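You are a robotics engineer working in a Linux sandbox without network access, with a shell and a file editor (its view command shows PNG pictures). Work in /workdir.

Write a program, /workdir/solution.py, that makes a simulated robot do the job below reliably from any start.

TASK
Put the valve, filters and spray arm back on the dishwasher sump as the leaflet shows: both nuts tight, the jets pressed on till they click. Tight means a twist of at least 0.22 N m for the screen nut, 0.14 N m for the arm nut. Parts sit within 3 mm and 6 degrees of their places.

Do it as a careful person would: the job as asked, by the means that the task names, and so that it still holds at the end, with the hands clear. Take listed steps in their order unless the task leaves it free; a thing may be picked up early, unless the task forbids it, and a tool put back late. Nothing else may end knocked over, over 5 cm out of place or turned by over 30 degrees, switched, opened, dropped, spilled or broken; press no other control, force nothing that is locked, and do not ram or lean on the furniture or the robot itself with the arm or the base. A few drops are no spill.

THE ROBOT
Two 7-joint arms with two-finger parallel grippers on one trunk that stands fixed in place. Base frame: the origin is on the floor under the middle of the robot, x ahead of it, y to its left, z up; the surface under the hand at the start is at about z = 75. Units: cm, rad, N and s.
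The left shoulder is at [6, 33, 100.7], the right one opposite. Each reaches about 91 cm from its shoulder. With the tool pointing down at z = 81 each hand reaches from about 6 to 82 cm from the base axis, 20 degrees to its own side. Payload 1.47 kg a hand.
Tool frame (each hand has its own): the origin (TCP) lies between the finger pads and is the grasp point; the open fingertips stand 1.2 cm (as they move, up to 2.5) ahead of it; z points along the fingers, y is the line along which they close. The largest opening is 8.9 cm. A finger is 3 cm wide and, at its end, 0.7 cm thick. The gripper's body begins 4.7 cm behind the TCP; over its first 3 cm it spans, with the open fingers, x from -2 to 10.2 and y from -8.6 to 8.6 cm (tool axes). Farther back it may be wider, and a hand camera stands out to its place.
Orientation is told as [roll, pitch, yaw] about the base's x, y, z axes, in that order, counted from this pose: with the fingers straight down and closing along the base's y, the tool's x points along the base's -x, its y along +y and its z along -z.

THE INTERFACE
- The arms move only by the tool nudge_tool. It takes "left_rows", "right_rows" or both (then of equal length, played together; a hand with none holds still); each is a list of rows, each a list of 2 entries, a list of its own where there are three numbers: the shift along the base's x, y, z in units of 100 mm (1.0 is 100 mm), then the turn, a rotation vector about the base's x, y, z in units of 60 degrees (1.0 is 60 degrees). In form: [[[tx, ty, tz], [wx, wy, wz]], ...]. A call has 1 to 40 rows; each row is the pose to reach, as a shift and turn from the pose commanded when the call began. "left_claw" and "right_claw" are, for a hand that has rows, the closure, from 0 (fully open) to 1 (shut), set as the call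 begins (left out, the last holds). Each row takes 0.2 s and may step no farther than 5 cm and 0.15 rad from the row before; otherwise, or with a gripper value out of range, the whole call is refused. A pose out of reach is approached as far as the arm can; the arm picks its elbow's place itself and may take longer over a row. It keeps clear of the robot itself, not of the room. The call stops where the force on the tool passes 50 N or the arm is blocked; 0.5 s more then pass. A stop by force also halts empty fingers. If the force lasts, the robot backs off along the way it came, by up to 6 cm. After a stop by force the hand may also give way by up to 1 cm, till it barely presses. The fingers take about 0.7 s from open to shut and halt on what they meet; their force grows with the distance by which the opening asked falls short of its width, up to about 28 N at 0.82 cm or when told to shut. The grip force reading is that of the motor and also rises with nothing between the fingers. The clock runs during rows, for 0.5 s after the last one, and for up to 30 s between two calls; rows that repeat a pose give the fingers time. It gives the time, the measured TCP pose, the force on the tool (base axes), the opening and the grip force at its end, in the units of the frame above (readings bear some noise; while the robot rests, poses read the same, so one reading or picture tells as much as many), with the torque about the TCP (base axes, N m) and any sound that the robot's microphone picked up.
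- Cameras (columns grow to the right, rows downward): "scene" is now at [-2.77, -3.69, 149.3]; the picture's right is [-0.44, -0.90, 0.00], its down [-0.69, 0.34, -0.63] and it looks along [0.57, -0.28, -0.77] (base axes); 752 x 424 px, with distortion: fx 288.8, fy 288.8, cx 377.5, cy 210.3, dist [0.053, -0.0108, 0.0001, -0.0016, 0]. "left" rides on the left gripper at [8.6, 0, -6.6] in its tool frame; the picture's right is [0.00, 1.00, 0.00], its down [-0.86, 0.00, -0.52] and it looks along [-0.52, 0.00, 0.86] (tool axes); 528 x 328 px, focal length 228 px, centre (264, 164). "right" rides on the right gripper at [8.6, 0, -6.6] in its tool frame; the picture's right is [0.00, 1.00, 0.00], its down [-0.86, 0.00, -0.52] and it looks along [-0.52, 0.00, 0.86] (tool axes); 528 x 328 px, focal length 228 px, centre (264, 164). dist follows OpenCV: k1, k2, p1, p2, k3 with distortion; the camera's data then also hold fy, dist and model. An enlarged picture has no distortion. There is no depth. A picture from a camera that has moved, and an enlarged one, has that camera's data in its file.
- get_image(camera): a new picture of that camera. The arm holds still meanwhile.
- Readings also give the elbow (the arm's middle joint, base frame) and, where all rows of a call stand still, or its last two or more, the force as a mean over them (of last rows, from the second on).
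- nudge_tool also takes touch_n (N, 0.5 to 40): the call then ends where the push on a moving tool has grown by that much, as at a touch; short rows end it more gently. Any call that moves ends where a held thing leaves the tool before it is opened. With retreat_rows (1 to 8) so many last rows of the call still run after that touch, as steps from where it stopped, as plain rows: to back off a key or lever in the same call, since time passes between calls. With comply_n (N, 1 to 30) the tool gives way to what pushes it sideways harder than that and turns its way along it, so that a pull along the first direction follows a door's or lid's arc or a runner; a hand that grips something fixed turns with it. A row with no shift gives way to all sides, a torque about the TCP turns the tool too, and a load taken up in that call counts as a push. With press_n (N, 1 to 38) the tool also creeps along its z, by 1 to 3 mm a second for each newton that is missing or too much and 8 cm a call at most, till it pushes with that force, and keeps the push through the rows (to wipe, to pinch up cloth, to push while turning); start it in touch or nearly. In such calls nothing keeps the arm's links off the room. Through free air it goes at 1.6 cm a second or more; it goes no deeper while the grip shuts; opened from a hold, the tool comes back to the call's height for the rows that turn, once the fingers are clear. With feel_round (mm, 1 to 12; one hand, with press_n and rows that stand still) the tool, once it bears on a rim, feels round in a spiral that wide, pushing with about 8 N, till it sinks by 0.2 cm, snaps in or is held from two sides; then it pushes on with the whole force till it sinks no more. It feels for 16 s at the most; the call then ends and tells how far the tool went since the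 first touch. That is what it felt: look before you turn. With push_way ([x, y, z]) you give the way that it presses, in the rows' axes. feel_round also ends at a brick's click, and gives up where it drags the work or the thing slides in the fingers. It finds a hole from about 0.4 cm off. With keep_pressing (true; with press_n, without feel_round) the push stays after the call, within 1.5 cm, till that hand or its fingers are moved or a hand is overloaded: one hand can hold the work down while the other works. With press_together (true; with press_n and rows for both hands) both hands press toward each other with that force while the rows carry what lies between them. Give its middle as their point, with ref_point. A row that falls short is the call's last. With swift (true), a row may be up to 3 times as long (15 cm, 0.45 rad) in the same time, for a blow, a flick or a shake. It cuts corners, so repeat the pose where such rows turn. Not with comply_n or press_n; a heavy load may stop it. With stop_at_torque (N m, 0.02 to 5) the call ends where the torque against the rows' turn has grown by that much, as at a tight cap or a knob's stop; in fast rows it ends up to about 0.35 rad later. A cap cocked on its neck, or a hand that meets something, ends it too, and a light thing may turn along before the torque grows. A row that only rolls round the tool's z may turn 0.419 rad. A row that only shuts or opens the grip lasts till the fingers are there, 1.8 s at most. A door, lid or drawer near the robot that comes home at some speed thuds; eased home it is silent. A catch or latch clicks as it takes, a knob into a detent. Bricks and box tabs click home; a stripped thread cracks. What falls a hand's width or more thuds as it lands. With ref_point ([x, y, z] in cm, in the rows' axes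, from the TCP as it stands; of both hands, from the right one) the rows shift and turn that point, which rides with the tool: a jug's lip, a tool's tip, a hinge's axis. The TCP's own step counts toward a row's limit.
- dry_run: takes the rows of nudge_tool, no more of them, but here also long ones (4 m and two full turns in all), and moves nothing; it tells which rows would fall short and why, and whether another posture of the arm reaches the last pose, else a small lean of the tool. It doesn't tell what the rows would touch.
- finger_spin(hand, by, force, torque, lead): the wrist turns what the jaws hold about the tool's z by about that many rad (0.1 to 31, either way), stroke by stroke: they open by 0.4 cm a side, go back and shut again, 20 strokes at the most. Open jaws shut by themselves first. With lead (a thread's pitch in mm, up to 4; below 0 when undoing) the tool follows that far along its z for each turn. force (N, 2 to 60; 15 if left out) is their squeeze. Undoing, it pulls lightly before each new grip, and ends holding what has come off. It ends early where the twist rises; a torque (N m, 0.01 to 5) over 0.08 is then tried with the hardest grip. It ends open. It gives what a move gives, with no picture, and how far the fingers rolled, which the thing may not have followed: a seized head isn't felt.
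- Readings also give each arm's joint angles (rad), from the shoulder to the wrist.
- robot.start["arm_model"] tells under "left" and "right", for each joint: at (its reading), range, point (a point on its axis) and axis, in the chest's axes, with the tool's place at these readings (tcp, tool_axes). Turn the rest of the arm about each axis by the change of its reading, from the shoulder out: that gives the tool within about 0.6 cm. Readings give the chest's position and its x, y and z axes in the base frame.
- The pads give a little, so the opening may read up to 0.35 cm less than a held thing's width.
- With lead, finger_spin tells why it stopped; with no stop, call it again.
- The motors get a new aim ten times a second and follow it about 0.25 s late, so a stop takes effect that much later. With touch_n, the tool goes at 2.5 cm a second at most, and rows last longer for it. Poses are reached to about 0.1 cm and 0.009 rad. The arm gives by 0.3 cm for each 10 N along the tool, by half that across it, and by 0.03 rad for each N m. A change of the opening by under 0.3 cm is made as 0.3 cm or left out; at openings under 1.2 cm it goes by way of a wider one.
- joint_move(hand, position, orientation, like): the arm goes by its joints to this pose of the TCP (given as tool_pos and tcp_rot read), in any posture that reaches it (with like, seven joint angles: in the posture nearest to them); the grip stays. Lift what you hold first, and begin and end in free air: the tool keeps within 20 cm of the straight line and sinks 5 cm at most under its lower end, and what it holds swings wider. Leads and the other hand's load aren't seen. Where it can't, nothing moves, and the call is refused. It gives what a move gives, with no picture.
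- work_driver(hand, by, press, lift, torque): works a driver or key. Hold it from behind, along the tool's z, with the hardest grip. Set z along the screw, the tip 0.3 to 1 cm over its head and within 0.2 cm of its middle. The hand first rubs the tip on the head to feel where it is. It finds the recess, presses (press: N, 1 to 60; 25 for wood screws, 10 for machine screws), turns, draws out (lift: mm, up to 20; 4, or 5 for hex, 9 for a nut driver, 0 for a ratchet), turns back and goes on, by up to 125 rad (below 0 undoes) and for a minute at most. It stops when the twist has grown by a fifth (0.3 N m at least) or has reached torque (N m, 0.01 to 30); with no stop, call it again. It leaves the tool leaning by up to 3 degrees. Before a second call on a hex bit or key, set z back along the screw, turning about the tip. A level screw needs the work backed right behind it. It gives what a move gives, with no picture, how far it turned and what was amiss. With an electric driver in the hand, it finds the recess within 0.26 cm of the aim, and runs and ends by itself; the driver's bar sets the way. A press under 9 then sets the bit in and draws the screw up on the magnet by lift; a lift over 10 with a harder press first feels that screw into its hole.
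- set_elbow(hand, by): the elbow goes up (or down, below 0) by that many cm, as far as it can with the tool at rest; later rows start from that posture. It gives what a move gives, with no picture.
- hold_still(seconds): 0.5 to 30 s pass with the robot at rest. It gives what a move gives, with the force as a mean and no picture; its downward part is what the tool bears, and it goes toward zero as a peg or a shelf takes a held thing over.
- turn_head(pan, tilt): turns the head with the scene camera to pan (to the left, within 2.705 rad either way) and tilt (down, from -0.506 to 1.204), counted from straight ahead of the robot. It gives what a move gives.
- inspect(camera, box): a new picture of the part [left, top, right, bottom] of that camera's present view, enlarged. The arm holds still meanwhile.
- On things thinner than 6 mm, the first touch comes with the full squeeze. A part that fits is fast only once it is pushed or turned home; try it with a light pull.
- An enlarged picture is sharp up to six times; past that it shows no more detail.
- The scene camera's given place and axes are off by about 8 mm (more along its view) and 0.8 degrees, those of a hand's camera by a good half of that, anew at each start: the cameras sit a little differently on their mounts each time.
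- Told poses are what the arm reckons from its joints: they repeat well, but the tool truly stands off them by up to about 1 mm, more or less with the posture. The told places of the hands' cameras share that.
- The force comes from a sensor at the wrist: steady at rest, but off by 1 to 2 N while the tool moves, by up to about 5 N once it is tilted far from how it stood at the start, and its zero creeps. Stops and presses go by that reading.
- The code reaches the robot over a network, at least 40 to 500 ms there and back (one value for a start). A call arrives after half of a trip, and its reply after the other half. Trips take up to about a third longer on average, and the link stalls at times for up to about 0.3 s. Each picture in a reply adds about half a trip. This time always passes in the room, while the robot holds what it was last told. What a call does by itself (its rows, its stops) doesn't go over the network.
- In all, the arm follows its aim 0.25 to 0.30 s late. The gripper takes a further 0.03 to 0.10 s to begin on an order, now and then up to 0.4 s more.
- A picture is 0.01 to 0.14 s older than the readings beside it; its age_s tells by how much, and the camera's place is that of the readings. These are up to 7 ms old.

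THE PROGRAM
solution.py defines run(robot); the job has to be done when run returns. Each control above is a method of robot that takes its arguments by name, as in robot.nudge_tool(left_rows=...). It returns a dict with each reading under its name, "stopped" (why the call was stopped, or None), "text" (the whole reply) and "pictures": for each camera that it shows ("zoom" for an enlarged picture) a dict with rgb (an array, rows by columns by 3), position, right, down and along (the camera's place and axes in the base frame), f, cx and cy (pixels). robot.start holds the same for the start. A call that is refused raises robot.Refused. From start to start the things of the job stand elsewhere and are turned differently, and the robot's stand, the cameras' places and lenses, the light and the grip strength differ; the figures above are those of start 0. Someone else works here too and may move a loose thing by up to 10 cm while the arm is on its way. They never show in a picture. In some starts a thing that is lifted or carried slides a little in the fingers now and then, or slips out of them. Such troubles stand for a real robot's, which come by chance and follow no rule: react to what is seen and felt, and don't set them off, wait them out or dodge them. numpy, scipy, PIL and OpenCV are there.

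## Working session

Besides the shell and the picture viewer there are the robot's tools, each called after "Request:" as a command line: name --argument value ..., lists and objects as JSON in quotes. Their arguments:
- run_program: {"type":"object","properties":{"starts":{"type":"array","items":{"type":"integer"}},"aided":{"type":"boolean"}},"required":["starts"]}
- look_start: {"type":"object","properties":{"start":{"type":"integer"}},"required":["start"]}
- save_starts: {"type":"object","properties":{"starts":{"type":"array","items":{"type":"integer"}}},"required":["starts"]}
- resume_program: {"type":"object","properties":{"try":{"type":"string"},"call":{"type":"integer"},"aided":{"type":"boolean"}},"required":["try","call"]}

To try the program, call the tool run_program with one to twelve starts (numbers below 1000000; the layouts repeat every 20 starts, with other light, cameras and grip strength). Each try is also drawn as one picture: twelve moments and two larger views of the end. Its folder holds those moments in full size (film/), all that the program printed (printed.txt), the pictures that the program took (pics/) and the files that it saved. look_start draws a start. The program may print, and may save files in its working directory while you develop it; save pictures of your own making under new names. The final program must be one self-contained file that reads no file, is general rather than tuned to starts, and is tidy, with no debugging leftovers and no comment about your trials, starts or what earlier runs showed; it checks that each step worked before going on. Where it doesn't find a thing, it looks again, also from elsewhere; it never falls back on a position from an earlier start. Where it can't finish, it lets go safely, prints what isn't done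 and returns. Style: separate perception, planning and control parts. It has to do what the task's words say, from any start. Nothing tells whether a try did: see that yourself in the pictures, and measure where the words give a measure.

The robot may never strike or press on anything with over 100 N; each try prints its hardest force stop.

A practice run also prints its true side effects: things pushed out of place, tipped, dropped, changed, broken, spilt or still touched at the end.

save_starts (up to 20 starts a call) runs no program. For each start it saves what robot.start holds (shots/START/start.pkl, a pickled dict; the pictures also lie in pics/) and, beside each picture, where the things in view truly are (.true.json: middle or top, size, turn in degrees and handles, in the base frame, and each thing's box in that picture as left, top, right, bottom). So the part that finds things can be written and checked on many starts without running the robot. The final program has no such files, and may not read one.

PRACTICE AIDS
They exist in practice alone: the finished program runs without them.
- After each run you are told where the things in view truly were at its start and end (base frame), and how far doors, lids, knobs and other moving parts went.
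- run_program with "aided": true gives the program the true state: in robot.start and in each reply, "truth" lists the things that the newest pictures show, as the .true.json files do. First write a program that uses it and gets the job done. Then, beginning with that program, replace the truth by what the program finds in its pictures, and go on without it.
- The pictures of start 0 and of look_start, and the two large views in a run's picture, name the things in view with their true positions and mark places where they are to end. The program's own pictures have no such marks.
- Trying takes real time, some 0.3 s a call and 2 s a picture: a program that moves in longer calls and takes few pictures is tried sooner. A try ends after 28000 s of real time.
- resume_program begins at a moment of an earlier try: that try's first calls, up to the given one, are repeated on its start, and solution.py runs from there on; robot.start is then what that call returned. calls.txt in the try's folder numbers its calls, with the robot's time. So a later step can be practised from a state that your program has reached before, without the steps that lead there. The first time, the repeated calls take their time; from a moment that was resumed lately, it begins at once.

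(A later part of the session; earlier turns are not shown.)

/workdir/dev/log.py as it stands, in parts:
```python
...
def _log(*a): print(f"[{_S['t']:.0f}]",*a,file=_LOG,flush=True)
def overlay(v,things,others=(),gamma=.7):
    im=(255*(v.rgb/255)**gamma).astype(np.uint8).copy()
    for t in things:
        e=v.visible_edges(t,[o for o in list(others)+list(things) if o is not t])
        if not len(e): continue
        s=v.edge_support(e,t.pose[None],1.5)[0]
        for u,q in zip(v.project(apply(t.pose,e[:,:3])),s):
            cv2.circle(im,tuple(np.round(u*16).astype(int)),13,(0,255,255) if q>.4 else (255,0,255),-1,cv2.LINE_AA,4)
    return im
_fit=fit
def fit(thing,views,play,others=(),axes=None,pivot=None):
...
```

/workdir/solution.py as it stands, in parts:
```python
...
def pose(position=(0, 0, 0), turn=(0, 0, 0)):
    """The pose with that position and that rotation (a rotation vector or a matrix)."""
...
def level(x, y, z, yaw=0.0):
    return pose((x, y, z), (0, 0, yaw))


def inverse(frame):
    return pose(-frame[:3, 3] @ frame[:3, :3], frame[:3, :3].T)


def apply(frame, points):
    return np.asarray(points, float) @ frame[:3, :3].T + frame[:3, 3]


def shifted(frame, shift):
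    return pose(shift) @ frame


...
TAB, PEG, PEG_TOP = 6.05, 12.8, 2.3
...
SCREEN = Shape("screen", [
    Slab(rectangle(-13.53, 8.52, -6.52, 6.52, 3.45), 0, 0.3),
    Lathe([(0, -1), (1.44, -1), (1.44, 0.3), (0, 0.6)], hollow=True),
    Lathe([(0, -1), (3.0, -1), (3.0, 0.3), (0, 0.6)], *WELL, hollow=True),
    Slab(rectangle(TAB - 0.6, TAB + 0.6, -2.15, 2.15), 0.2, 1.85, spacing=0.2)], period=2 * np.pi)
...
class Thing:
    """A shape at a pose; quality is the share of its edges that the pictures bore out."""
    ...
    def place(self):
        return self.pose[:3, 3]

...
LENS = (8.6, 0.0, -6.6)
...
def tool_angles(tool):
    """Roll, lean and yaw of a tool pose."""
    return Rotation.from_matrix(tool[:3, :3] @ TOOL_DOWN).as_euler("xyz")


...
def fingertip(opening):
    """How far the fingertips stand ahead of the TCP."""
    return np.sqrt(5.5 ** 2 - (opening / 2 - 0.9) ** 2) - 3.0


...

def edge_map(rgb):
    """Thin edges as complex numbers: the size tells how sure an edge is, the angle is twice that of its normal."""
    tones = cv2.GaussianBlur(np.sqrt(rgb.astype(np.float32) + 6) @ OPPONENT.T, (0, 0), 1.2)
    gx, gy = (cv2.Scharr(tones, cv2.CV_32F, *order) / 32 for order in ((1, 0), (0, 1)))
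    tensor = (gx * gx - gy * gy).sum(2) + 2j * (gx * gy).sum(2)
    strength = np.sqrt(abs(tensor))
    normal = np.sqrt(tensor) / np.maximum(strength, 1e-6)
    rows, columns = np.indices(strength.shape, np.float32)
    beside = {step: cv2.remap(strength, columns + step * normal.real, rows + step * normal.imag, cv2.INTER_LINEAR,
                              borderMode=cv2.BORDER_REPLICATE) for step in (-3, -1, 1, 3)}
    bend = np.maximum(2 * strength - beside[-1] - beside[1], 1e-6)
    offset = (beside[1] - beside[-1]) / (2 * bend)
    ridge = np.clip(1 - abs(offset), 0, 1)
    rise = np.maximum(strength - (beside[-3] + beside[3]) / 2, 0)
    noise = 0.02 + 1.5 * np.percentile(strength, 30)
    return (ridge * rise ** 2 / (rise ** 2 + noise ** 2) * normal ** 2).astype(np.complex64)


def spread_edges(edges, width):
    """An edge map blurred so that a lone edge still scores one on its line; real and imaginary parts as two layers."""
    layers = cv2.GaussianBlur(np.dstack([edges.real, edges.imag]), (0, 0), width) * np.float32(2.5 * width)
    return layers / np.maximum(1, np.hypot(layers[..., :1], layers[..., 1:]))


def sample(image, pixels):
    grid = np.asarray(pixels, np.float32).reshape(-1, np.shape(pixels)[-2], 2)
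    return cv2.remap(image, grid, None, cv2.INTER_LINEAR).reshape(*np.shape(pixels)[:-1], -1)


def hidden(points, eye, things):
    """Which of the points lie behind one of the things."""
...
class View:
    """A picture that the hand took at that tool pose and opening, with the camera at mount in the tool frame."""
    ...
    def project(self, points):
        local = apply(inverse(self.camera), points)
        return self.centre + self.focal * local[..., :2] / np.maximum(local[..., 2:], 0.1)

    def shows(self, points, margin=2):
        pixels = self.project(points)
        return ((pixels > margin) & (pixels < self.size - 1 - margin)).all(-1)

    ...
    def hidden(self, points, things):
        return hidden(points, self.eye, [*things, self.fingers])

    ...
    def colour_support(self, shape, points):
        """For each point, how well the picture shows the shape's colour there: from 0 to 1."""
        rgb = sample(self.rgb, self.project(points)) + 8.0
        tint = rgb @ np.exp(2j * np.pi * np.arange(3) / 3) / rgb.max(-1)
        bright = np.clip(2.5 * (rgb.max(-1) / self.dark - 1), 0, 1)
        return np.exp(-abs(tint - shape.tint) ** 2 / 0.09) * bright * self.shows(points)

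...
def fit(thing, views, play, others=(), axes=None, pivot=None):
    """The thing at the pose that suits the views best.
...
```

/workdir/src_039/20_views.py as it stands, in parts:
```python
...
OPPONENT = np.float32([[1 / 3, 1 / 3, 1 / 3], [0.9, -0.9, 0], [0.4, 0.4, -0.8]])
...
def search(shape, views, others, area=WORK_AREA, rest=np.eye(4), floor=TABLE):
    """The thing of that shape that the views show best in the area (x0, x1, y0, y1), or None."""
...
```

Request:
run_program --starts '[101,102,103,104,105,106,107,108,109,110]'

```text
start 101: the program ran to its end; ended at 1326 s after 529 calls; force stops 0; side effects: none; picture: runs/041_start101/film.png
truly, at the start (base frame, cm): check valve middle [40.1, -16.3, 76.3], turned 35.0 degrees; filter screen middle [93.0, -28.8, 75.9], turned 8.0 degrees; fine filter middle [50.0, -33.6, 77.8], turned -179.0 degrees; coarse filter middle [38.2, -26.9, 78.0], turned -86.0 degrees; thrust ring middle [45.2, -26.5, 75.4], turned 143.0 degrees; spray arm middle [67.7, -12.7, 76.1], turned -179.0 degrees; thrust ring middle [39.6, -42.2, 75.4], turned -122.0 degrees; screen nut middle [45.5, -54.4, 75.9], turned 135.0 degrees; arm nut middle [34.2, -10.7, 76.0], turned -85.0 degrees; spray jet middle [51.5, -22.0, 75.7], turned 126.0 degrees; spray jet middle [47.7, -8.1, 75.7], turned 162.0 degrees; dishwasher leaflet middle [75.1, -50.2, 88.3], turned -174.0 degrees; dishwasher sump middle [67.0, -27.2, 81.4], turned -180.0 degrees
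truly, at the end (base frame, cm): check valve middle [75.0, -21.8, 79.9], turned 35.0 degrees; filter screen middle [67.0, -25.0, 82.1], turned -180.0 degrees; fine filter middle [60.9, -25.0, 79.4], turned -179.0 degrees; coarse filter middle [60.9, -25.0, 80.2], turned 0.0 degrees; thrust ring middle [69.5, -25.0, 83.7], turned -170.0 degrees; spray arm middle [69.4, -25.0, 85.2], turned 0.0 degrees; thrust ring middle [69.5, -25.0, 86.1], turned 58.0 degrees; arm nut middle [69.5, -25.0, 87.7], turned -85.0 degrees; spray jet middle [56.6, -25.0, 86.5], turned 66.0 degrees; spray jet middle [82.2, -24.9, 86.5], turned 74.0 degrees; dishwasher sump middle [67.0, -27.1, 81.4], turned 180.0 degrees; dishwasher leaflet middle [75.1, -50.2, 88.3], turned -174.0 degrees
spray arm: the spray arm isn't where it was
first jet: the first jet doesn't snap on
Done.

start 102: the program ran to its end; ended at 968 s after 408 calls; force stops 0; side effects: none; picture: runs/041_start102/film.png
truly, at the start (base frame, cm): check valve middle [41.0, -11.5, 76.3], turned -171.0 degrees; filter screen middle [90.7, -34.4, 75.9], turned -75.0 degrees; fine filter middle [32.4, -16.2, 77.8], turned 88.0 degrees; coarse filter middle [33.7, -37.7, 78.0], turned 103.0 degrees; thrust ring middle [34.7, -24.5, 75.4], turned 163.0 degrees; spray arm middle [67.0, -17.0, 76.1], turned 180.0 degrees; thrust ring middle [43.1, -19.7, 75.4], turned 138.0 degrees; screen nut middle [50.2, -36.1, 75.9], turned 12.0 degrees; arm nut middle [41.3, -26.5, 76.0], turned 101.0 degrees; spray jet middle [49.7, -23.4, 75.7], turned -82.0 degrees; spray jet middle [49.3, -15.5, 75.7], turned 120.0 degrees; dishwasher sump middle [67.0, -32.2, 81.4], turned -180.0 degrees
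truly, at the end (base frame, cm): check valve middle [75.0, -26.8, 79.9], turned -169.0 degrees; filter screen middle [67.1, -30.0, 82.1], turned -180.0 degrees; fine filter middle [60.9, -30.0, 79.4], turned 84.0 degrees; coarse filter middle [60.9, -30.0, 80.2], turned -180.0 degrees; thrust ring middle [69.5, -30.0, 83.7], turned 164.0 degrees; spray arm middle [69.4, -30.0, 85.2], turned 1.0 degrees; thrust ring middle [69.5, -30.0, 86.1], turned -41.0 degrees; screen nut middle [69.5, -30.0, 82.4], turned 7.0 degrees; arm nut middle [69.5, -30.0, 87.7], turned 113.0 degrees; spray jet middle [82.2, -29.8, 86.5], turned -170.0 degrees; spray jet middle [56.6, -30.3, 86.5], turned -150.0 degrees; dishwasher sump middle [67.0, -32.1, 81.4], turned -180.0 degrees; dishwasher leaflet middle [79.6, -60.7, 88.3], turned 173.0 degrees
Done.

start 103: the program ran to its end; ended at 1149 s after 490 calls; force stops 0; side effects: none; picture: runs/041_start103/film.png
truly, at the start (base frame, cm): check valve middle [42.4, -13.9, 76.3], turned 37.0 degrees; filter screen middle [87.6, -28.5, 75.9], turned -5.0 degrees; fine filter middle [43.2, -46.1, 77.8], turned -159.0 degrees; coarse filter middle [28.2, -35.8, 78.0], turned 25.0 degrees; thrust ring middle [28.2, -28.1, 75.4], turned -36.0 degrees; spray arm middle [62.0, -17.0, 76.1], turned 180.0 degrees; thrust ring middle [29.4, -17.3, 75.4], turned -74.0 degrees; screen nut middle [42.6, -31.2, 75.9], turned -33.0 degrees; arm nut middle [36.5, -21.3, 76.0], turned -49.0 degrees; spray jet middle [39.4, -38.4, 75.7], turned 112.0 degrees; spray jet middle [34.4, -31.8, 75.7], turned 62.0 degrees; dishwasher sump middle [62.0, -32.2, 81.4], turned -180.0 degrees; dishwasher leaflet middle [71.4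, -61.1, 88.3], turned -175.0 degrees
truly, at the end (base frame, cm): check valve middle [70.0, -26.8, 79.9], turned 33.0 degrees; filter screen middle [62.0, -30.1, 82.1], turned 180.0 degrees; fine filter middle [55.9, -30.0, 79.4], turned -161.0 degrees; coarse filter middle [55.9, -30.0, 80.2], turned -1.0 degrees; spray arm middle [64.5, -30.0, 85.2], turned 0.0 degrees; thrust ring middle [64.5, -30.0, 86.1], turned 106.0 degrees; screen nut middle [64.5, -30.0, 82.4], turned -37.0 degrees; arm nut middle [64.5, -30.0, 87.7], turned -41.0 degrees; spray jet middle [77.3, -29.9, 86.5], turned 23.0 degrees; spray jet middle [51.6, -30.1, 86.5], turned 152.0 degrees; dishwasher sump middle [62.0, -32.2, 81.4], turned 180.0 degrees; dishwasher leaflet middle [71.4, -61.1, 88.3], turned -175.0 degrees
screen: the screen sits too high
Done.

start 104: the program ran to its end; ended at 1067 s after 425 calls; force stops 0; side effects: none; picture: runs/041_start104/film.png
truly, at the start (base frame, cm): check valve middle [31.0, -39.9, 76.3], turned 35.0 degrees; filter screen middle [93.3, -32.1, 75.9], turned 32.0 degrees; fine filter middle [48.5, -36.9, 77.8], turned -167.0 degrees; coarse filter middle [39.1, -30.9, 78.0], turned 106.0 degrees; thrust ring middle [50.7, -23.6, 75.4], turned 99.0 degrees; spray arm middle [62.8, -10.7, 76.1], turned -175.0 degrees; thrust ring middle [31.7, -9.2, 75.4], turned 165.0 degrees; screen nut middle [37.8, -40.2, 75.9], turned -95.0 degrees; arm nut middle [38.2, -19.8, 76.0], turned -57.0 degrees; spray jet middle [40.6, -50.8, 75.7], turned -73.0 degrees; spray jet middle [31.6, -23.3, 75.7], turned -124.0 degrees; dishwasher sump middle [67.0, -27.2, 81.4], turned -180.0 degrees; dishwasher leaflet middle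 [76.8, -56.8, 88.3], turned -177.0 degrees
truly, at the end (base frame, cm): check valve middle [75.0, -21.7, 79.9], turned 33.0 degrees; filter screen middle [67.1, -25.0, 82.1], turned -180.0 degrees; fine filter middle [60.9, -25.0, 79.4], turned -166.0 degrees; coarse filter middle [60.9, -25.0, 80.2], turned 180.0 degrees; thrust ring middle [69.5, -25.0, 83.7], turned -48.0 degrees; spray arm middle [69.4, -24.9, 85.2], turned 0.0 degrees; thrust ring middle [69.5, -24.9, 86.1], turned -15.0 degrees; screen nut middle [69.5, -24.9, 82.4], turned -112.0 degrees; arm nut middle [69.5, -24.9, 87.7], turned -56.0 degrees; spray jet middle [82.2, -24.9, 86.5], turned -163.0 degrees; spray jet middle [56.6, -25.0, 86.4], turned -35.0 degrees; dishwasher sump middle [67.0, -27.1, 81.4], turned -180.0 degrees; dishwasher leaflet middle [76.8, -56.8, 88.3], turned -177.0 degrees
Done.

start 105: the program ran to its end; ended at 959 s after 422 calls; force stops 0; side effects: none; picture: runs/041_start105/film.png
truly, at the start (base frame, cm): check valve middle [37.5, -18.4, 76.3], turned -58.0 degrees; filter screen middle [84.4, -32.8, 75.9], turned -84.0 degrees; fine filter middle [44.4, -27.7, 77.8], turned 112.0 degrees; coarse filter middle [33.9, -24.4, 78.0], turned 159.0 degrees; thrust ring middle [36.4, -36.2, 75.4], turned -120.0 degrees; spray arm middle [66.6, -15.4, 76.1], turned -177.0 degrees; thrust ring middle [23.2, -10.5, 75.4], turned -38.0 degrees; screen nut middle [38.8, -54.2, 75.9], turned 24.0 degrees; arm nut middle [50.2, -46.8, 76.0], turned -95.0 degrees; spray jet middle [39.9, -13.1, 75.7], turned -92.0 degrees; spray jet middle [45.8, -19.1, 75.7], turned -43.0 degrees; dishwasher leaflet middle [68.0, -61.9, 88.3],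 turned 178.0 degrees; dishwasher sump middle [62.0, -32.2, 81.4], turned -180.0 degrees
truly, at the end (base frame, cm): check valve middle [70.0, -26.8, 79.9], turned -82.0 degrees; filter screen middle [62.0, -29.9, 82.1], turned -180.0 degrees; fine filter middle [55.9, -30.0, 79.4], turned 110.0 degrees; coarse filter middle [55.8, -29.9, 80.2], turned -179.0 degrees; thrust ring middle [64.6, -29.9, 83.7], turned -127.0 degrees; spray arm middle [64.5, -29.9, 85.2], turned 0.0 degrees; thrust ring middle [64.5, -29.9, 86.1], turned 142.0 degrees; screen nut middle [64.5, -29.9, 82.4], turned -4.0 degrees; arm nut middle [64.5, -29.9, 87.7], turned -131.0 degrees; spray jet middle [77.3, -29.9, 86.5], turned 177.0 degrees; spray jet middle [51.6, -29.9, 86.4], turned 46.0 degrees; dishwasher sump middle [62.0, -32.1, 81.4], turned -180.0 degrees; dishwasher leaflet middle [68.0, -61.9, 88.3], turned 178.0 degrees
Done.

start 106: the program ran to its end; ended at 1105 s after 466 calls; force stops 0; side effects: none; picture: runs/041_start106/film.png
truly, at the start (base frame, cm): check valve middle [34.9, -13.6, 76.3], turned 28.0 degrees; filter screen middle [92.9, -32.8, 75.9], turned -79.0 degrees; fine filter middle [49.1, -34.2, 77.8], turned -172.0 degrees; coarse filter middle [34.0, -41.8, 78.0], turned 157.0 degrees; thrust ring middle [50.1, -27.4, 75.4], turned -1.0 degrees; spray arm middle [65.2, -11.9, 76.1], turned 180.0 degrees; thrust ring middle [32.9, -26.0, 75.4], turned -49.0 degrees; screen nut middle [43.4, -25.4, 75.9], turned 26.0 degrees; arm nut middle [45.1, -17.6, 76.0], turned 115.0 degrees; spray jet middle [83.1, -7.4, 75.7], turned -163.0 degrees; spray jet middle [45.7, -48.7, 75.7], turned 111.0 degrees; dishwasher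 sump middle [67.0, -27.2, 81.4], turned -180.0 degrees
truly, at the end (base frame, cm): check valve middle [75.0, -21.8, 79.9], turned 40.0 degrees; filter screen middle [67.0, -25.0, 82.1], turned -180.0 degrees; fine filter middle [60.9, -24.9, 79.4], turned -170.0 degrees; coarse filter middle [60.9, -24.9, 80.2], turned 180.0 degrees; thrust ring middle [69.6, -25.0, 83.7], turned 11.0 degrees; spray arm middle [69.5, -25.0, 85.2], turned -1.0 degrees; thrust ring middle [69.5, -25.0, 86.1], turned 132.0 degrees; screen nut middle [69.5, -25.0, 82.4], turned 22.0 degrees; arm nut middle [69.5, -25.0, 87.7], turned 108.0 degrees; spray jet middle [56.7, -24.9, 86.4], turned -134.0 degrees; spray jet middle [82.3, -25.2, 86.5], turned -100.0 degrees; dishwasher sump middle [67.0, -27.2, 81.4], turned 180.0 degrees; dishwasher leaflet middle [70.1, -58.5, 88.3], turned -177.0 degrees
valve: the valve isn't where it was
Done.

start 107: the program ran to its end; ended at 966 s after 396 calls; force stops 0; side effects: none; picture: runs/041_start107/film.png
truly, at the start (base frame, cm): check valve middle [41.8, -15.5, 76.3], turned 119.0 degrees; filter screen middle [85.8, -31.8, 75.9], turned 96.0 degrees; fine filter middle [40.7, -49.2, 77.8], turned 15.0 degrees; coarse filter middle [26.5, -39.9, 78.0], turned 107.0 degrees; thrust ring middle [33.9, -27.1, 75.4], turned 93.0 degrees; spray arm middle [61.1, -17.8, 76.1], turned -179.0 degrees; thrust ring middle [27.0, -15.8, 75.4], turned 160.0 degrees; screen nut middle [42.8, -35.6, 75.9], turned 22.0 degrees; arm nut middle [34.1, -16.2, 76.0], turned 85.0 degrees; spray jet middle [31.5, -21.4, 75.7], turned 36.0 degrees; spray jet middle [35.6, -42.8, 75.7], turned -76.0 degrees; dishwasher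 sump middle [62.0, -32.2, 81.4], turned -180.0 degrees
truly, at the end (base frame, cm): check valve middle [70.0, -26.8, 79.9], turned 125.0 degrees; filter screen middle [62.0, -30.1, 82.1], turned -180.0 degrees; fine filter middle [55.8, -30.1, 79.4], turned 14.0 degrees; coarse filter middle [55.9, -30.1, 80.2], turned -180.0 degrees; thrust ring middle [64.5, -30.0, 83.7], turned 93.0 degrees; spray arm middle [64.4, -30.0, 85.2], turned 1.0 degrees; thrust ring middle [64.5, -30.0, 86.1], turned -19.0 degrees; screen nut middle [64.5, -30.0, 82.4], turned 37.0 degrees; arm nut middle [64.5, -30.0, 87.7], turned 93.0 degrees; spray jet middle [77.2, -29.7, 86.5], turned -52.0 degrees; spray jet middle [51.6, -30.3, 86.5], turned 14.0 degrees; dishwasher sump middle [62.0, -32.2, 81.4], turned -180.0 degrees; dishwasher leaflet middle [73.9, -61.7, 88.3], turned -159.0 degrees
Done.

start 108: the program ran to its end; ended at 1628 s after 765 calls; force stops 0; side effects: none; picture: runs/041_start108/film.png
truly, at the start (base frame, cm): check valve middle [39.8, -26.0, 76.3], turned -10.0 degrees; filter screen middle [88.5, -33.3, 75.9], turned 35.0 degrees; fine filter middle [35.2, -51.2, 77.8], turned 75.0 degrees; coarse filter middle [43.6, -35.7, 78.0], turned 110.0 degrees; thrust ring middle [25.7, -16.6, 75.4], turned 99.0 degrees; spray arm middle [60.7, -16.6, 76.1], turned 176.0 degrees; thrust ring middle [37.6, -18.5, 75.4], turned -108.0 degrees; screen nut middle [30.7, -23.4, 75.9], turned 180.0 degrees; arm nut middle [28.8, -32.1, 76.0], turned -167.0 degrees; spray jet middle [36.2, -34.2, 75.7], turned -97.0 degrees; spray jet middle [36.8, -42.3, 75.7], turned 49.0 degrees; dishwasher leaflet middle [63.1, -61.0, 88.3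], turned 166.0 degrees; dishwasher sump middle [62.0, -32.2, 81.4], turned -180.0 degrees
truly, at the end (base frame, cm): check valve middle [69.9, -26.8, 79.9], turned -12.0 degrees; filter screen middle [62.1, -30.0, 82.1], turned 180.0 degrees; fine filter middle [55.8, -30.0, 79.4], turned 60.0 degrees; coarse filter middle [55.7, -30.0, 80.2], turned -180.0 degrees; thrust ring middle [64.5, -30.0, 86.1], turned -82.0 degrees; spray arm middle [64.5, -30.0, 85.2], turned 0.0 degrees; thrust ring middle [64.6, -30.0, 83.7], turned -106.0 degrees; screen nut middle [64.5, -30.0, 82.4], turned 174.0 degrees; arm nut middle [64.5, -30.0, 87.7], turned -160.0 degrees; spray jet middle [77.3, -29.9, 86.5], turned 172.0 degrees; spray jet middle [51.7, -30.1, 86.5], turned 138.0 degrees; dishwasher sump middle [62.0, -32.1, 81.4], turned -180.0 degrees; dishwasher leaflet middle [63.1, -61.0, 88.3], turned 166.0 degrees
screen: the screen isn't where it was
screen: the screen isn't to be made out between the fingers
screen: the screen isn't to be made out between the fingers
screen: the screen isn't to be made out between the fingers
screen: the screen isn't to be made out between the fingers
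screen: the screen isn't to be made out between the fingers
screen: the screen isn't to be made out between the fingers
Done.

start 109: the program ran to its end; ended at 1072 s after 485 calls; force stops 0; side effects: none; picture: runs/041_start109/film.png
truly, at the start (base frame, cm): check valve middle [41.8, -10.9, 76.3], turned 41.0 degrees; filter screen middle [91.7, -28.2, 75.9], turned -87.0 degrees; fine filter middle [50.0, -36.3, 77.8], turned 168.0 degrees; coarse filter middle [46.0, -56.1, 78.0], turned 140.0 degrees; thrust ring middle [46.5, -19.5, 75.4], turned 35.0 degrees; spray arm middle [67.4, -10.1, 76.1], turned 177.0 degrees; thrust ring middle [49.5, -27.0, 75.4], turned -167.0 degrees; screen nut middle [36.5, -22.0, 75.9], turned -133.0 degrees; arm nut middle [35.7, -44.5, 76.0], turned 109.0 degrees; spray jet middle [40.6, -15.6, 75.7], turned -165.0 degrees; spray jet middle [37.6, -9.8, 75.7], turned -4.0 degrees; dishwasher sump middle [67.0, -27.2, 81.4], turned -180.0 degrees; dishwasher leaflet middle [78.7, -54.4, 88.3], turned 179.0 degrees
truly, at the end (base frame, cm): check valve middle [75.0, -21.8, 79.9], turned 35.0 degrees; filter screen middle [67.1, -25.0, 82.1], turned 180.0 degrees; fine filter middle [60.9, -25.0, 79.4], turned 166.0 degrees; coarse filter middle [60.9, -25.0, 80.2], turned -179.0 degrees; thrust ring middle [69.5, -25.0, 86.1], turned -174.0 degrees; spray arm middle [69.5, -25.0, 85.2], turned 0.0 degrees; thrust ring middle [69.5, -25.0, 83.7], turned -136.0 degrees; screen nut middle [69.5, -25.0, 82.4], turned -143.0 degrees; arm nut middle [69.5, -25.0, 87.7], turned 108.0 degrees; spray jet middle [82.3, -25.0, 86.5], turned 106.0 degrees; spray jet middle [56.7, -25.0, 86.5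], turned 86.0 degrees; dishwasher sump middle [67.0, -27.1, 81.4], turned 180.0 degrees; dishwasher leaflet middle [78.7, -54.4, 88.3], turned 179.0 degrees
Done.

start 110: the program ran to its end; ended at 893 s after 406 calls; force stops 0; side effects: none; picture: runs/041_start110/film.png
truly, at the start (base frame, cm): check valve middle [46.6, -42.7, 76.3], turned 119.0 degrees; filter screen middle [88.8, -38.3, 75.9], turned 73.0 degrees; fine filter middle [35.6, -59.9, 77.8], turned 156.0 degrees; coarse filter middle [43.9, -33.1, 78.0], turned 25.0 degrees; thrust ring middle [32.0, -22.6, 75.4], turned 134.0 degrees; spray arm middle [60.2, -21.4, 76.1], turned -178.0 degrees; thrust ring middle [39.6, -26.3, 75.4], turned 170.0 degrees; screen nut middle [33.8, -34.7, 75.9], turned 101.0 degrees; arm nut middle [32.0, -49.1, 76.0], turned 102.0 degrees; spray jet middle [33.6, -40.3, 75.7], turned 87.0 degrees; spray jet middle [40.3, -42.3, 75.7], turned 128.0 degrees; dishwasher leaflet middle [62.6, -66.6, 88.3], turned -176.0 degrees; dishwasher sump middle [62.0, -37.2, 81.4], turned -180.0 degrees
truly, at the end (base frame, cm): filter screen middle [62.0, -35.1, 82.1], turned 180.0 degrees; fine filter middle [55.9, -35.1, 79.4], turned 157.0 degrees; coarse filter middle [55.9, -35.1, 80.2], turned -1.0 degrees; thrust ring middle [64.5, -35.0, 86.1], turned -46.0 degrees; spray arm middle [64.5, -35.0, 85.2], turned 0.0 degrees; thrust ring middle [64.6, -35.0, 83.7], turned 156.0 degrees; screen nut middle [64.5, -35.0, 82.4], turned 97.0 degrees; arm nut middle [64.5, -35.0, 87.7], turned 110.0 degrees; spray jet middle [51.6, -35.1, 86.5], turned 178.0 degrees; spray jet middle [77.3, -35.0, 86.5], turned 52.0 degrees; dishwasher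 sump middle [62.0, -37.2, 81.4], turned 180.0 degrees; dishwasher leaflet middle [62.6, -66.6, 88.3], turned -176.0 degrees
Done.
```

```bash
cd /workdir; ls runs/041_start108; ls runs/041_start108/pics | wc -l; cut -c1-150 runs/041_start108/calls.txt | awk 'NR>=55 && NR<=175' | grep -v hold_still | head -100
```

```text
calls.txt
film
film.png
pics
printed.txt
solution.py
370
55 165.0 s nudge_tool
57 166.3 s inspect
58 168.1 s nudge_tool
59 169.2 s nudge_tool
60 172.5 s nudge_tool
62 173.8 s inspect
63 176.5 s nudge_tool
64 184.1 s nudge_tool
66 185.4 s get_image
67 190.6 s nudge_tool
69 191.9 s get_image
70 195.3 s nudge_tool
72 196.6 s get_image
73 200.0 s nudge_tool
75 201.3 s get_image
76 204.7 s nudge_tool
78 206.1 s get_image
79 209.8 s nudge_tool
81 211.1 s inspect
82 217.8 s nudge_tool
84 219.1 s get_image
85 221.3 s nudge_tool
87 222.6 s get_image
88 227.3 s nudge_tool
90 228.6 s inspect
91 233.0 s nudge_tool
93 234.3 s inspect
94 236.0 s nudge_tool
95 237.1 s nudge_tool
96 240.4 s nudge_tool
98 241.7 s inspect
99 244.2 s nudge_tool
101 245.5 s inspect
102 250.8 s nudge_tool
104 252.1 s inspect
105 257.7 s nudge_tool
106 261.9 s nudge_tool
107 263.6 s nudge_tool
108 265.8 s nudge_tool
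109 267.3 s nudge_tool
110 272.6 s nudge_tool
112 273.9 s get_image
113 279.1 s nudge_tool
115 280.4 s get_image
116 283.8 s nudge_tool
118 285.1 s get_image
119 288.6 s nudge_tool
121 289.9 s get_image
122 293.3 s nudge_tool
124 294.6 s get_image
125 298.1 s nudge_tool
127 299.4 s inspect
128 304.7 s nudge_tool
130 306.0 s get_image
131 308.2 s nudge_tool
133 309.5 s get_image
134 313.6 s nudge_tool
136 314.9 s inspect
137 318.8 s nudge_tool
139 320.1 s inspect
140 321.8 s nudge_tool
141 325.3 s nudge_tool
143 326.7 s inspect
144 328.7 s nudge_tool
146 330.0 s inspect
147 335.4 s nudge_tool
149 336.8 s inspect
150 342.1 s nudge_tool
151 346.2 s nudge_tool
152 347.9 s nudge_tool
153 350.0 s nudge_tool
154 351.5 s nudge_tool
155 356.9 s nudge_tool
157 358.2 s get_image
158 363.4 s nudge_tool
160 364.7 s get_image
161 368.1 s nudge_tool
163 369.4 s get_image
164 372.8 s nudge_tool
166 374.1 s get_image
167 377.6 s nudge_tool
169 378.9 s get_image
170 382.7 s nudge_tool
172 384.0 s inspect
173 389.1 s nudge_tool
175 390.4 s get_image
```

View /workdir/runs/041_start108/film.png

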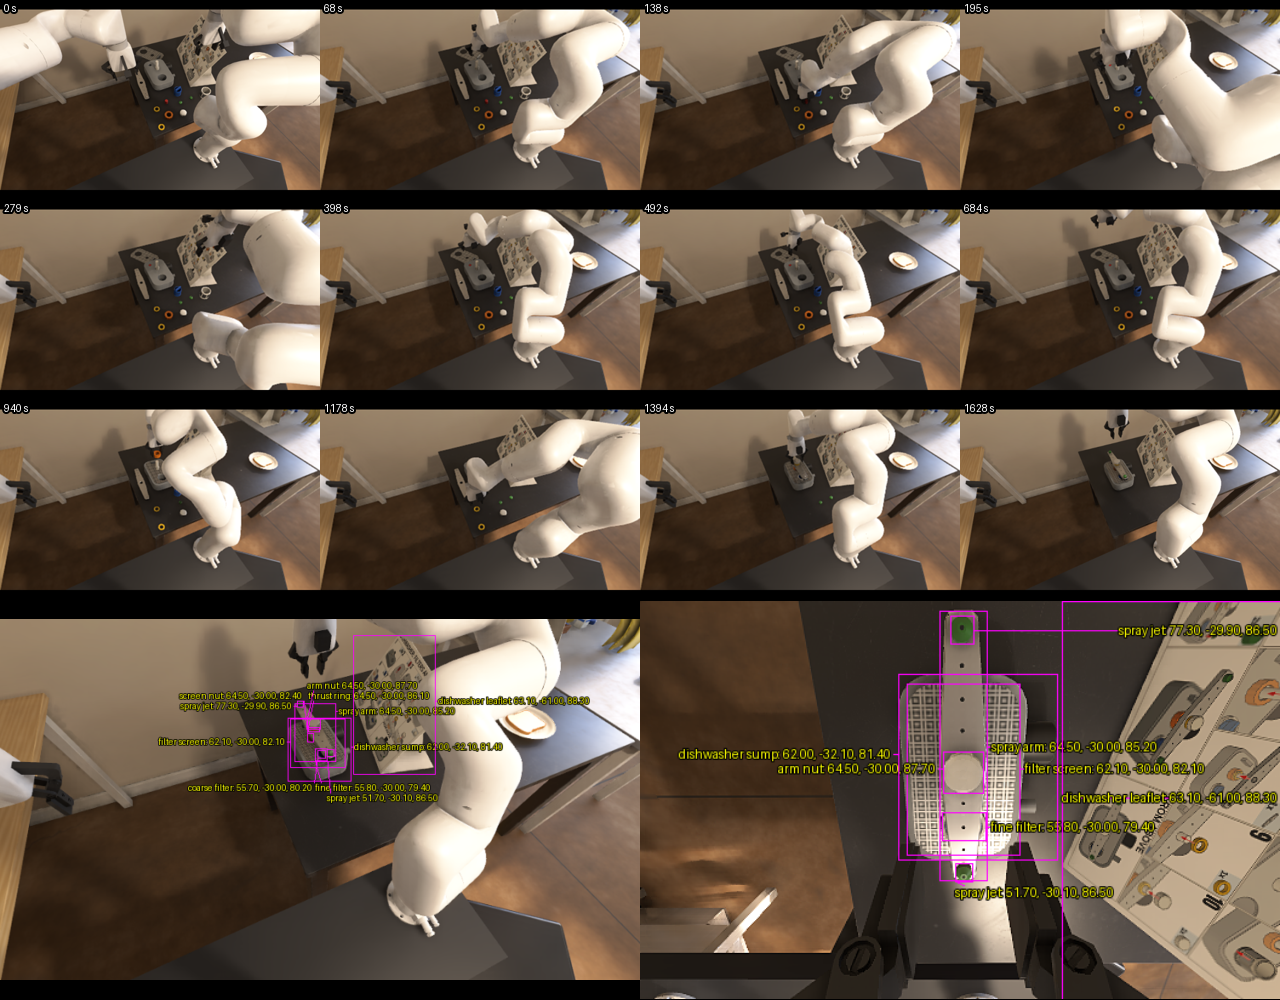

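```bash
cd /workdir; ls runs/041_start108/pics | grep png | sed -n 18,50p | tr '\n' ' '; cat dev/*.py >/dev/null; ls dev
```

```text
068_zoom.png 072_zoom.png 077_zoom.png 083_right.png 086_right.png 090_right.png 093_right.png 097_right.png 100_zoom.png 104_right.png 107_right.png 110_zoom.png 114_zoom.png 119_zoom.png 123_zoom.png 126_zoom.png 135_right.png 139_right.png 142_right.png 145_right.png 149_right.png 152_zoom.png 155_right.png 158_right.png 162_zoom.png 165_zoom.png 169_zoom.png 172_zoom.png 176_zoom.png 185_right.png 188_right.png 191_right.png 194_right.png ba0.py
ba1.py
base.py
c1.py
cal.pkl
cal2.pkl
dbg.py
e1.py
ed.py
g.py
g5.pkl
geo.py
j1.py
j2.py
jetlib.py
k.py
lay.py
lay2.py
lib.py
log.py
m1.py
mk.sh
mont.py
ovs.py
p1.py
p2.py
p3.py
r2.py
s1.py
s2.py
s3.py
s4.py
sheet.py
show13.py
show13b.py
st1.py
st2.py
st3.py
st4.py
t1.py
t10.py
t11.py
t12.py
t13.py
t14.py
t15.py
t2.py
t3.py
t4.py
t5.py
t6.py
t7.py
t8.py
t9.py
v1.py
v2.py
v3.py
vis0.py
x1.py
x10.py
x11.py
x12.py
x13.py
x14.py
x15.py
x16.py
x17.py
x18.py
x2.py
x3.py
x4.py
x5.py
x6.py
x7.py
x8.py
x9.py
```

```bash
cd /workdir; python3 - <<'EOF'
import cv2, numpy as np
d='runs/041_start108/pics/'
ims=[cv2.resize(cv2.imread(d+f'{n}_zoom.png'),(528,328)) for n in ('114','119','123','126','172','176')]
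cv2.imwrite('pics/m108.png',np.vstack([np.hstack(ims[:2]),np.hstack(ims[2:4]),np.hstack(ims[4:])]))
EOF
```

```text
(no output)
```

View /workdir/pics/m108.png

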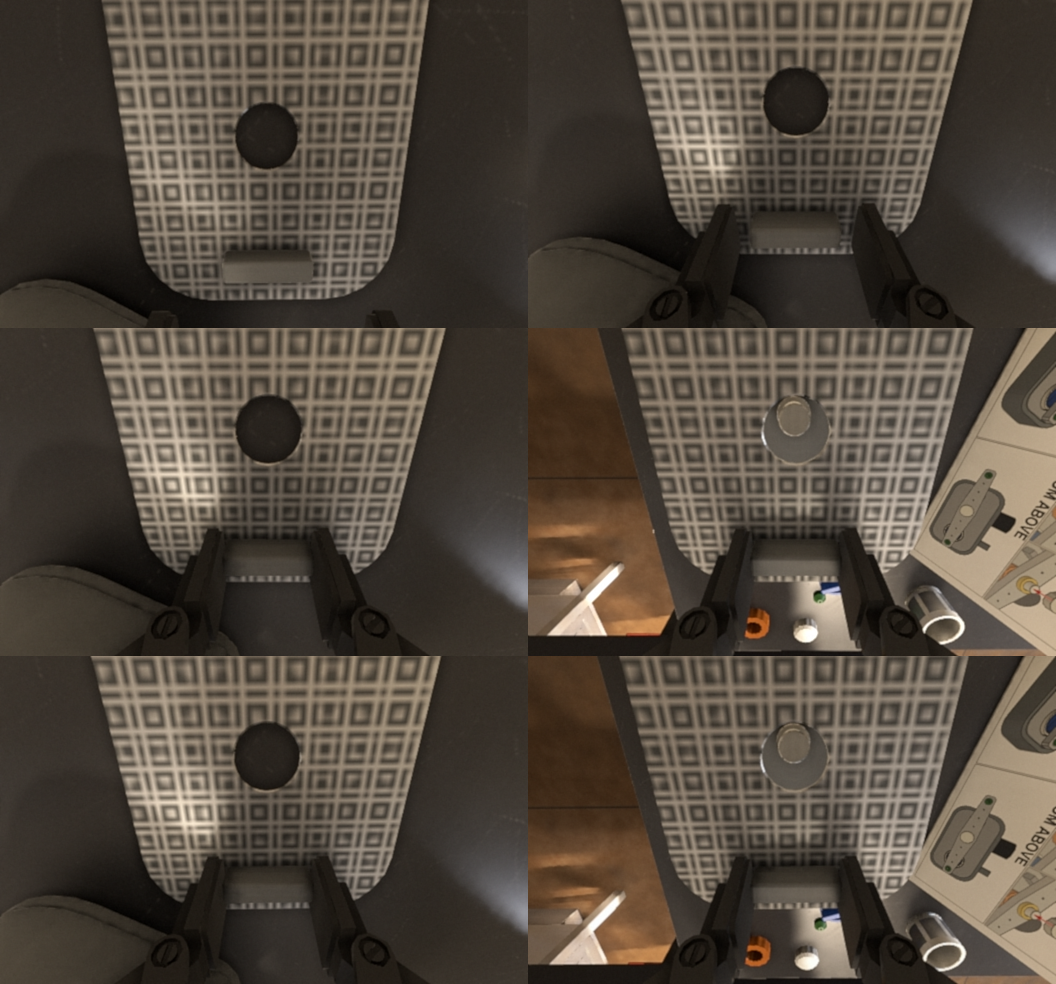

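```bash
cd /workdir; cat runs/041_start108/pics/126_zoom.json | head -c 900; echo; cat > dev/q1.py <<'EOF'
import json,sys
exec(open('/workdir/solution.py').read())
from PIL import Image
def load(path,opening=4.3):
    j=json.load(open(path+'.json')); rgb=np.array(Image.open(path+'.png').convert('RGB'))
    cam=pose(j['position'],np.column_stack([j[a] for a in('right','down','along')]))
    mount=pose(LENS,np.column_stack([[0,1,0],[-.857,0,-.515],[-.515,0,.857]]))
    return View(dict(rgb=rgb,f=j['f'],cx=j['cx'],cy=j['cy']),cam@inverse(mount),opening,mount)
if __name__=='__main__':
  for n in '123','126','172','176':
    v=load(f'/workdir/runs/041_start108/pics/{n}_zoom')
    yaw=tool_angles(v.tool)[2]
    tip=apply(v.tool,(0,0,fingertip(4.3)-0.5))
    g=level(0,0,0,yaw); g=shifted(g,tip-apply(g,(TAB,0,1.1)))
    f=fit(Thing(SCREEN,g),[v],[1,1,1,0.03,0.03,0.05])
    core=apply(f.pose,SCREEN.core); pts=core[v.shows(core)&~v.hidden(core,[])]
    print(n,'focal',v.focal,'dark',v.dark,'edge q',round(f.quality,2),'colour',v.colour_support(SCREEN,pts).round(2),sample(v.rgb,v.project(pts)).max(-1))
EOF
python3 dev/q1.py
```

```text
{"position": [65.83, -29.89, 103.04], "right": [0.0011, -1.0, 0.0005], "down": [-0.9206, -0.0009, 0.3906], "along": [-0.3906, -0.0009, -0.9206], "f": 227.8, "cx": 264.0, "cy": 164.0, "age_s": 0.055}
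123 focal 227.8 dark 58.0 edge q 0.65 colour [0.21 0.9  0.99 0.96 0.   0.58 1.   0.21 0.9  0.99 0.17 0.16 0.   0.33
 0.99 0.98 0.99] [ 55  71 146 110  49  64 111  55  71 138  54  54  34  58  93 133  77]
126 focal 227.8 dark 75.0 edge q 0.39 colour [0.   1.   0.99 1.   0.   0.63 1.   0.   1.   1.   0.17 0.   0.4  0.03
 0.33 0.99 0.99] [ 63 110 120 113  53  86 111  62 104 116  72  63  79  68  77 131 121]
172 focal 227.8 dark 58.0 edge q 0.64 colour [0.24 0.99 0.99 0.94 0.08 0.74 1.   0.29 0.81 1.   0.3  0.24 0.   0.37
 0.99 0.99 0.99] [ 56  75 146 114  52  68 110  57  69 139  57  56  34  59 103 143  74]
176 focal 227.8 dark 71.0 edge q 0.36 colour [0.   1.   0.99 1.   0.   0.45 1.   0.   1.   1.   0.21 0.   0.25 0.
 0.84 0.99 1.  ] [ 60 100 116 115  54  76 122  59  97 119  69  59  70  63  87 120 111]
```

```bash
cd /workdir; python3 - <<'EOF'
import glob,re,collections,numpy as np
D=collections.defaultdict(list)
for f in glob.glob('runs/029*/log.txt')+glob.glob('runs/03[129]*/log.txt'):
    for l in open(f):
        m=re.search(r'fit\d+ (\w+) ([a-z ]+) q ([-\d.]+)',l)
        if m: D[m[1],m[2]].append(float(m[3]))
for k in sorted(D):
    a=np.sort(D[k]); print(f'{k[0]:14}{k[1]:14} n {len(a):3} low',a[:5],'med',np.median(a).round(2))
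EOF
cat > dev/q2.py <<'EOF'
exec(open('/workdir/dev/q1.py').read().split("if __name__")[0])
import glob
for run in sorted(glob.glob('/workdir/runs/041_start1*')):
    r=[]
    for p in sorted(glob.glob(run+'/pics/*_zoom.png'))+sorted(glob.glob(run+'/pics/*_right.png')):
        rgb=np.array(Image.open(p).convert('RGB'))
        tones = cv2.GaussianBlur(np.sqrt(rgb.astype(np.float32) + 6) @ OPPONENT.T, (0, 0), 1.2)
        gx, gy = (cv2.Scharr(tones, cv2.CV_32F, *order) / 32 for order in ((1, 0), (0, 1)))
        s=np.sqrt(abs((gx * gx - gy * gy).sum(2) + 2j * (gx * gy).sum(2)))
        r.append(np.percentile(s,[5,10,30]))
    r=np.array(r); print(run[-3:],len(r),*[f'p{k}: {np.percentile(r[:,i],[5,50,90,100]).round(3)}' for i,k in enumerate((5,10,30))])
EOF
python3 dev/q2.py
```

```text
confirm       arm nut        n  20 low [0.51 0.56 0.56 0.56 0.56] med 0.58
confirm       coarse filter  n  20 low [0.44 0.47 0.48 0.48 0.49] med 0.52
confirm       fine filter    n  20 low [0.55 0.57 0.57 0.6  0.6 ] med 0.62
confirm       jet            n  40 low [0.7  0.73 0.74 0.74 0.74] med 0.8
confirm       ring           n  40 low [0.65 0.66 0.66 0.67 0.68] med 0.74
confirm       screen         n  20 low [0.4  0.43 0.44 0.44 0.47] med 0.5
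confirm       screen nut     n  20 low [0.53 0.53 0.54 0.55 0.55] med 0.57
confirm       spray arm      n  20 low [0.45 0.47 0.47 0.48 0.48] med 0.53
confirm       valve          n  20 low [0.59 0.61 0.62 0.63 0.63] med 0.68
follow_sump   sump           n  18 low [0.53 0.59 0.63 0.63 0.65] med 0.68
grip          arm nut        n  40 low [0.5  0.5  0.5  0.51 0.52] med 0.63
grip          coarse filter  n  43 low [0.58 0.58 0.59 0.6  0.61] med 0.64
grip          fine filter    n  40 low [0.62 0.62 0.62 0.63 0.63] med 0.68
grip          jet            n 104 low [0.34 0.34 0.34 0.59 0.59] med 0.68
grip          ring           n  80 low [0.59 0.6  0.61 0.61 0.62] med 0.7
grip          screen         n  52 low [0.23 0.26 0.26 0.26 0.3 ] med 0.54
grip          screen nut     n  41 low [0.6  0.63 0.63 0.63 0.64] med 0.69
grip          spray arm      n  60 low [0.32 0.49 0.5  0.5  0.5 ] med 0.58
grip          valve          n  42 low [0.62 0.62 0.63 0.64 0.64] med 0.69
measure_turn  screen         n 168 low [0.26 0.28 0.29 0.3  0.33] med 0.43
measure_turn  spray arm      n 122 low [0.42 0.43 0.44 0.44 0.44] med 0.53
measure_turn  sump           n 290 low [0.34 0.34 0.34 0.35 0.35] med 0.55
pick          arm nut        n  40 low [0.6  0.62 0.63 0.66 0.68] med 0.72
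pick          coarse filter  n  42 low [0.07 0.59 0.63 0.63 0.64] med 0.69
pick          fine filter    n  40 low [0.6  0.62 0.62 0.63 0.63] med 0.7
pick          jet            n  92 low [0.75 0.75 0.75 0.76 0.76] med 0.83
pick          ring           n  80 low [0.66 0.69 0.7  0.71 0.71] med 0.77
pick          screen         n  44 low [0.54 0.54 0.54 0.54 0.57] med 0.66
pick          screen nut     n  42 low [0.02 0.54 0.55 0.55 0.58] med 0.66
pick          spray arm      n  74 low [0.06 0.47 0.48 0.49 0.51] med 0.6
pick          valve          n  42 low [0.04 0.75 0.76 0.76 0.77] med 0.8
sight         fine filter    n  21 low [0.67 0.68 0.68 0.68 0.68] med 0.71
sight         screen         n  20 low [0.53 0.53 0.54 0.54 0.55] med 0.58
sight         spray arm      n  50 low [0.5  0.51 0.51 0.53 0.53] med 0.58
sight         sump           n 144 low [-0.04  0.06  0.13  0.18  0.35] med 0.61
take_stock    arm nut        n   7 low [0.65 0.67 0.67 0.68 0.68] med 0.68
take_stock    coarse filter  n   5 low [0.54 0.57 0.58 0.59 0.66] med 0.58
take_stock    fine filter    n   5 low [0.69 0.69 0.73 0.78 0.81] med 0.73
take_stock    jet            n  14 low [0.29 0.36 0.37 0.38 0.4 ] med 0.44
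take_stock    ring           n  13 low [0.71 0.71 0.74 0.74 0.75] med 0.76
take_stock    screen         n   1 low [0.82] med 0.82
take_stock    screen nut     n   4 low [0.6  0.66 0.69 0.72] med 0.68
take_stock    spray arm      n   6 low [0.39 0.4  0.42 0.42 0.43] med 0.42
tighten       arm nut        n  20 low [0.51 0.54 0.58 0.58 0.58] med 0.61
tighten       screen nut     n  20 low [0.52 0.54 0.54 0.55 0.55] med 0.57
101 113 p5: [0.008 0.01  0.012 0.019] p10: [0.01  0.014 0.016 0.029] p30: [0.016 0.025 0.034 0.12 ]
102 84 p5: [0.015 0.02  0.025 0.029] p10: [0.019 0.025 0.033 0.041] p30: [0.03  0.042 0.067 0.134]
103 100 p5: [0.009 0.012 0.014 0.018] p10: [0.011 0.015 0.019 0.03 ] p30: [0.018 0.028 0.041 0.122]
104 86 p5: [0.012 0.015 0.019 0.023] p10: [0.015 0.02  0.025 0.036] p30: [0.023 0.033 0.046 0.123]
105 85 p5: [0.009 0.011 0.014 0.018] p10: [0.011 0.015 0.018 0.028] p30: [0.018 0.026 0.039 0.108]
106 97 p5: [0.008 0.011 0.013 0.018] p10: [0.01  0.014 0.017 0.028] p30: [0.017 0.024 0.038 0.113]
107 81 p5: [0.009 0.012 0.016 0.019] p10: [0.012 0.016 0.022 0.029] p30: [0.019 0.027 0.046 0.11 ]
108 183 p5: [0.008 0.01  0.011 0.014] p10: [0.01  0.013 0.015 0.023] p30: [0.016 0.025 0.037 0.111]
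109 101 p5: [0.006 0.009 0.011 0.018] p10: [0.008 0.012 0.015 0.029] p30: [0.014 0.025 0.035 0.135]
110 81 p5: [0.01  0.014 0.019 0.022] p10: [0.013 0.019 0.026 0.029] p30: [0.021 0.032 0.05  0.104]
```

```bash
cd /workdir; cat > dev/q3.py <<'EOF'
import json,sys
src=open('/workdir/dev/q1.py').read().split("if __name__")[0]
exec(src)
code=open('/workdir/solution.py').read()
em=code[code.index('def edge_map'):code.index('def spread_edges')]
L=open('/workdir/dev/log.py').read(); exec(L[L.index('def overlay'):L.index('_fit=fit')])
ims=[]
for rule in ['1.5 * np.percentile(strength, 30)','3.5 * np.percentile(strength, 5)']:
  exec(em.replace('1.5 * np.percentile(strength, 30)',rule))
  for n in '123','126','176':
    v=load(f'/workdir/runs/041_start108/pics/{n}_zoom')
    yaw=tool_angles(v.tool)[2]
    tip=apply(v.tool,(0,0,fingertip(4.3)-0.5))
    g=level(0,0,0,yaw); g=shifted(g,tip-apply(g,(TAB,0,1.1)))
    f=fit(Thing(SCREEN,g),[v],[1,1,1,0.03,0.03,0.05])
    wrong=[fit(Thing(SCREEN,shifted(f.pose,s)),[v],[.4,.4,.4,0,.04,.03]).quality for s in [(2,0,0),(-2,0,0),(0,2,0),(0,-2,0),(3,3,0)]]
    print(rule,n,round(f.quality,2),f.place.round(2),np.round(wrong,2))
    if n=='126': ims.append(overlay(v,[f]))
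cv2.imwrite('/workdir/pics/q3.png',np.hstack(ims)[...,::-1])
EOF
python3 dev/q3.py
```

```text
1.5 * np.percentile(strength, 30) 123 0.65 [ 85.38 -29.74  75.32] [0.19 0.18 0.23 0.13 0.28]
1.5 * np.percentile(strength, 30) 126 0.39 [ 64.14 -30.13  92.59] [0.27 0.2  0.19 0.16 0.22]
1.5 * np.percentile(strength, 30) 176 0.36 [ 64.13 -30.11  92.59] [0.26 0.21 0.18 0.15 0.22]
3.5 * np.percentile(strength, 5) 123 0.65 [ 85.38 -29.74  75.32] [0.19 0.18 0.23 0.13 0.28]
3.5 * np.percentile(strength, 5) 126 0.4 [ 64.14 -30.14  92.59] [0.28 0.21 0.2  0.17 0.24]
3.5 * np.percentile(strength, 5) 176 0.38 [ 64.12 -30.13  92.6 ] [0.28 0.22 0.18 0.19 0.24]
```

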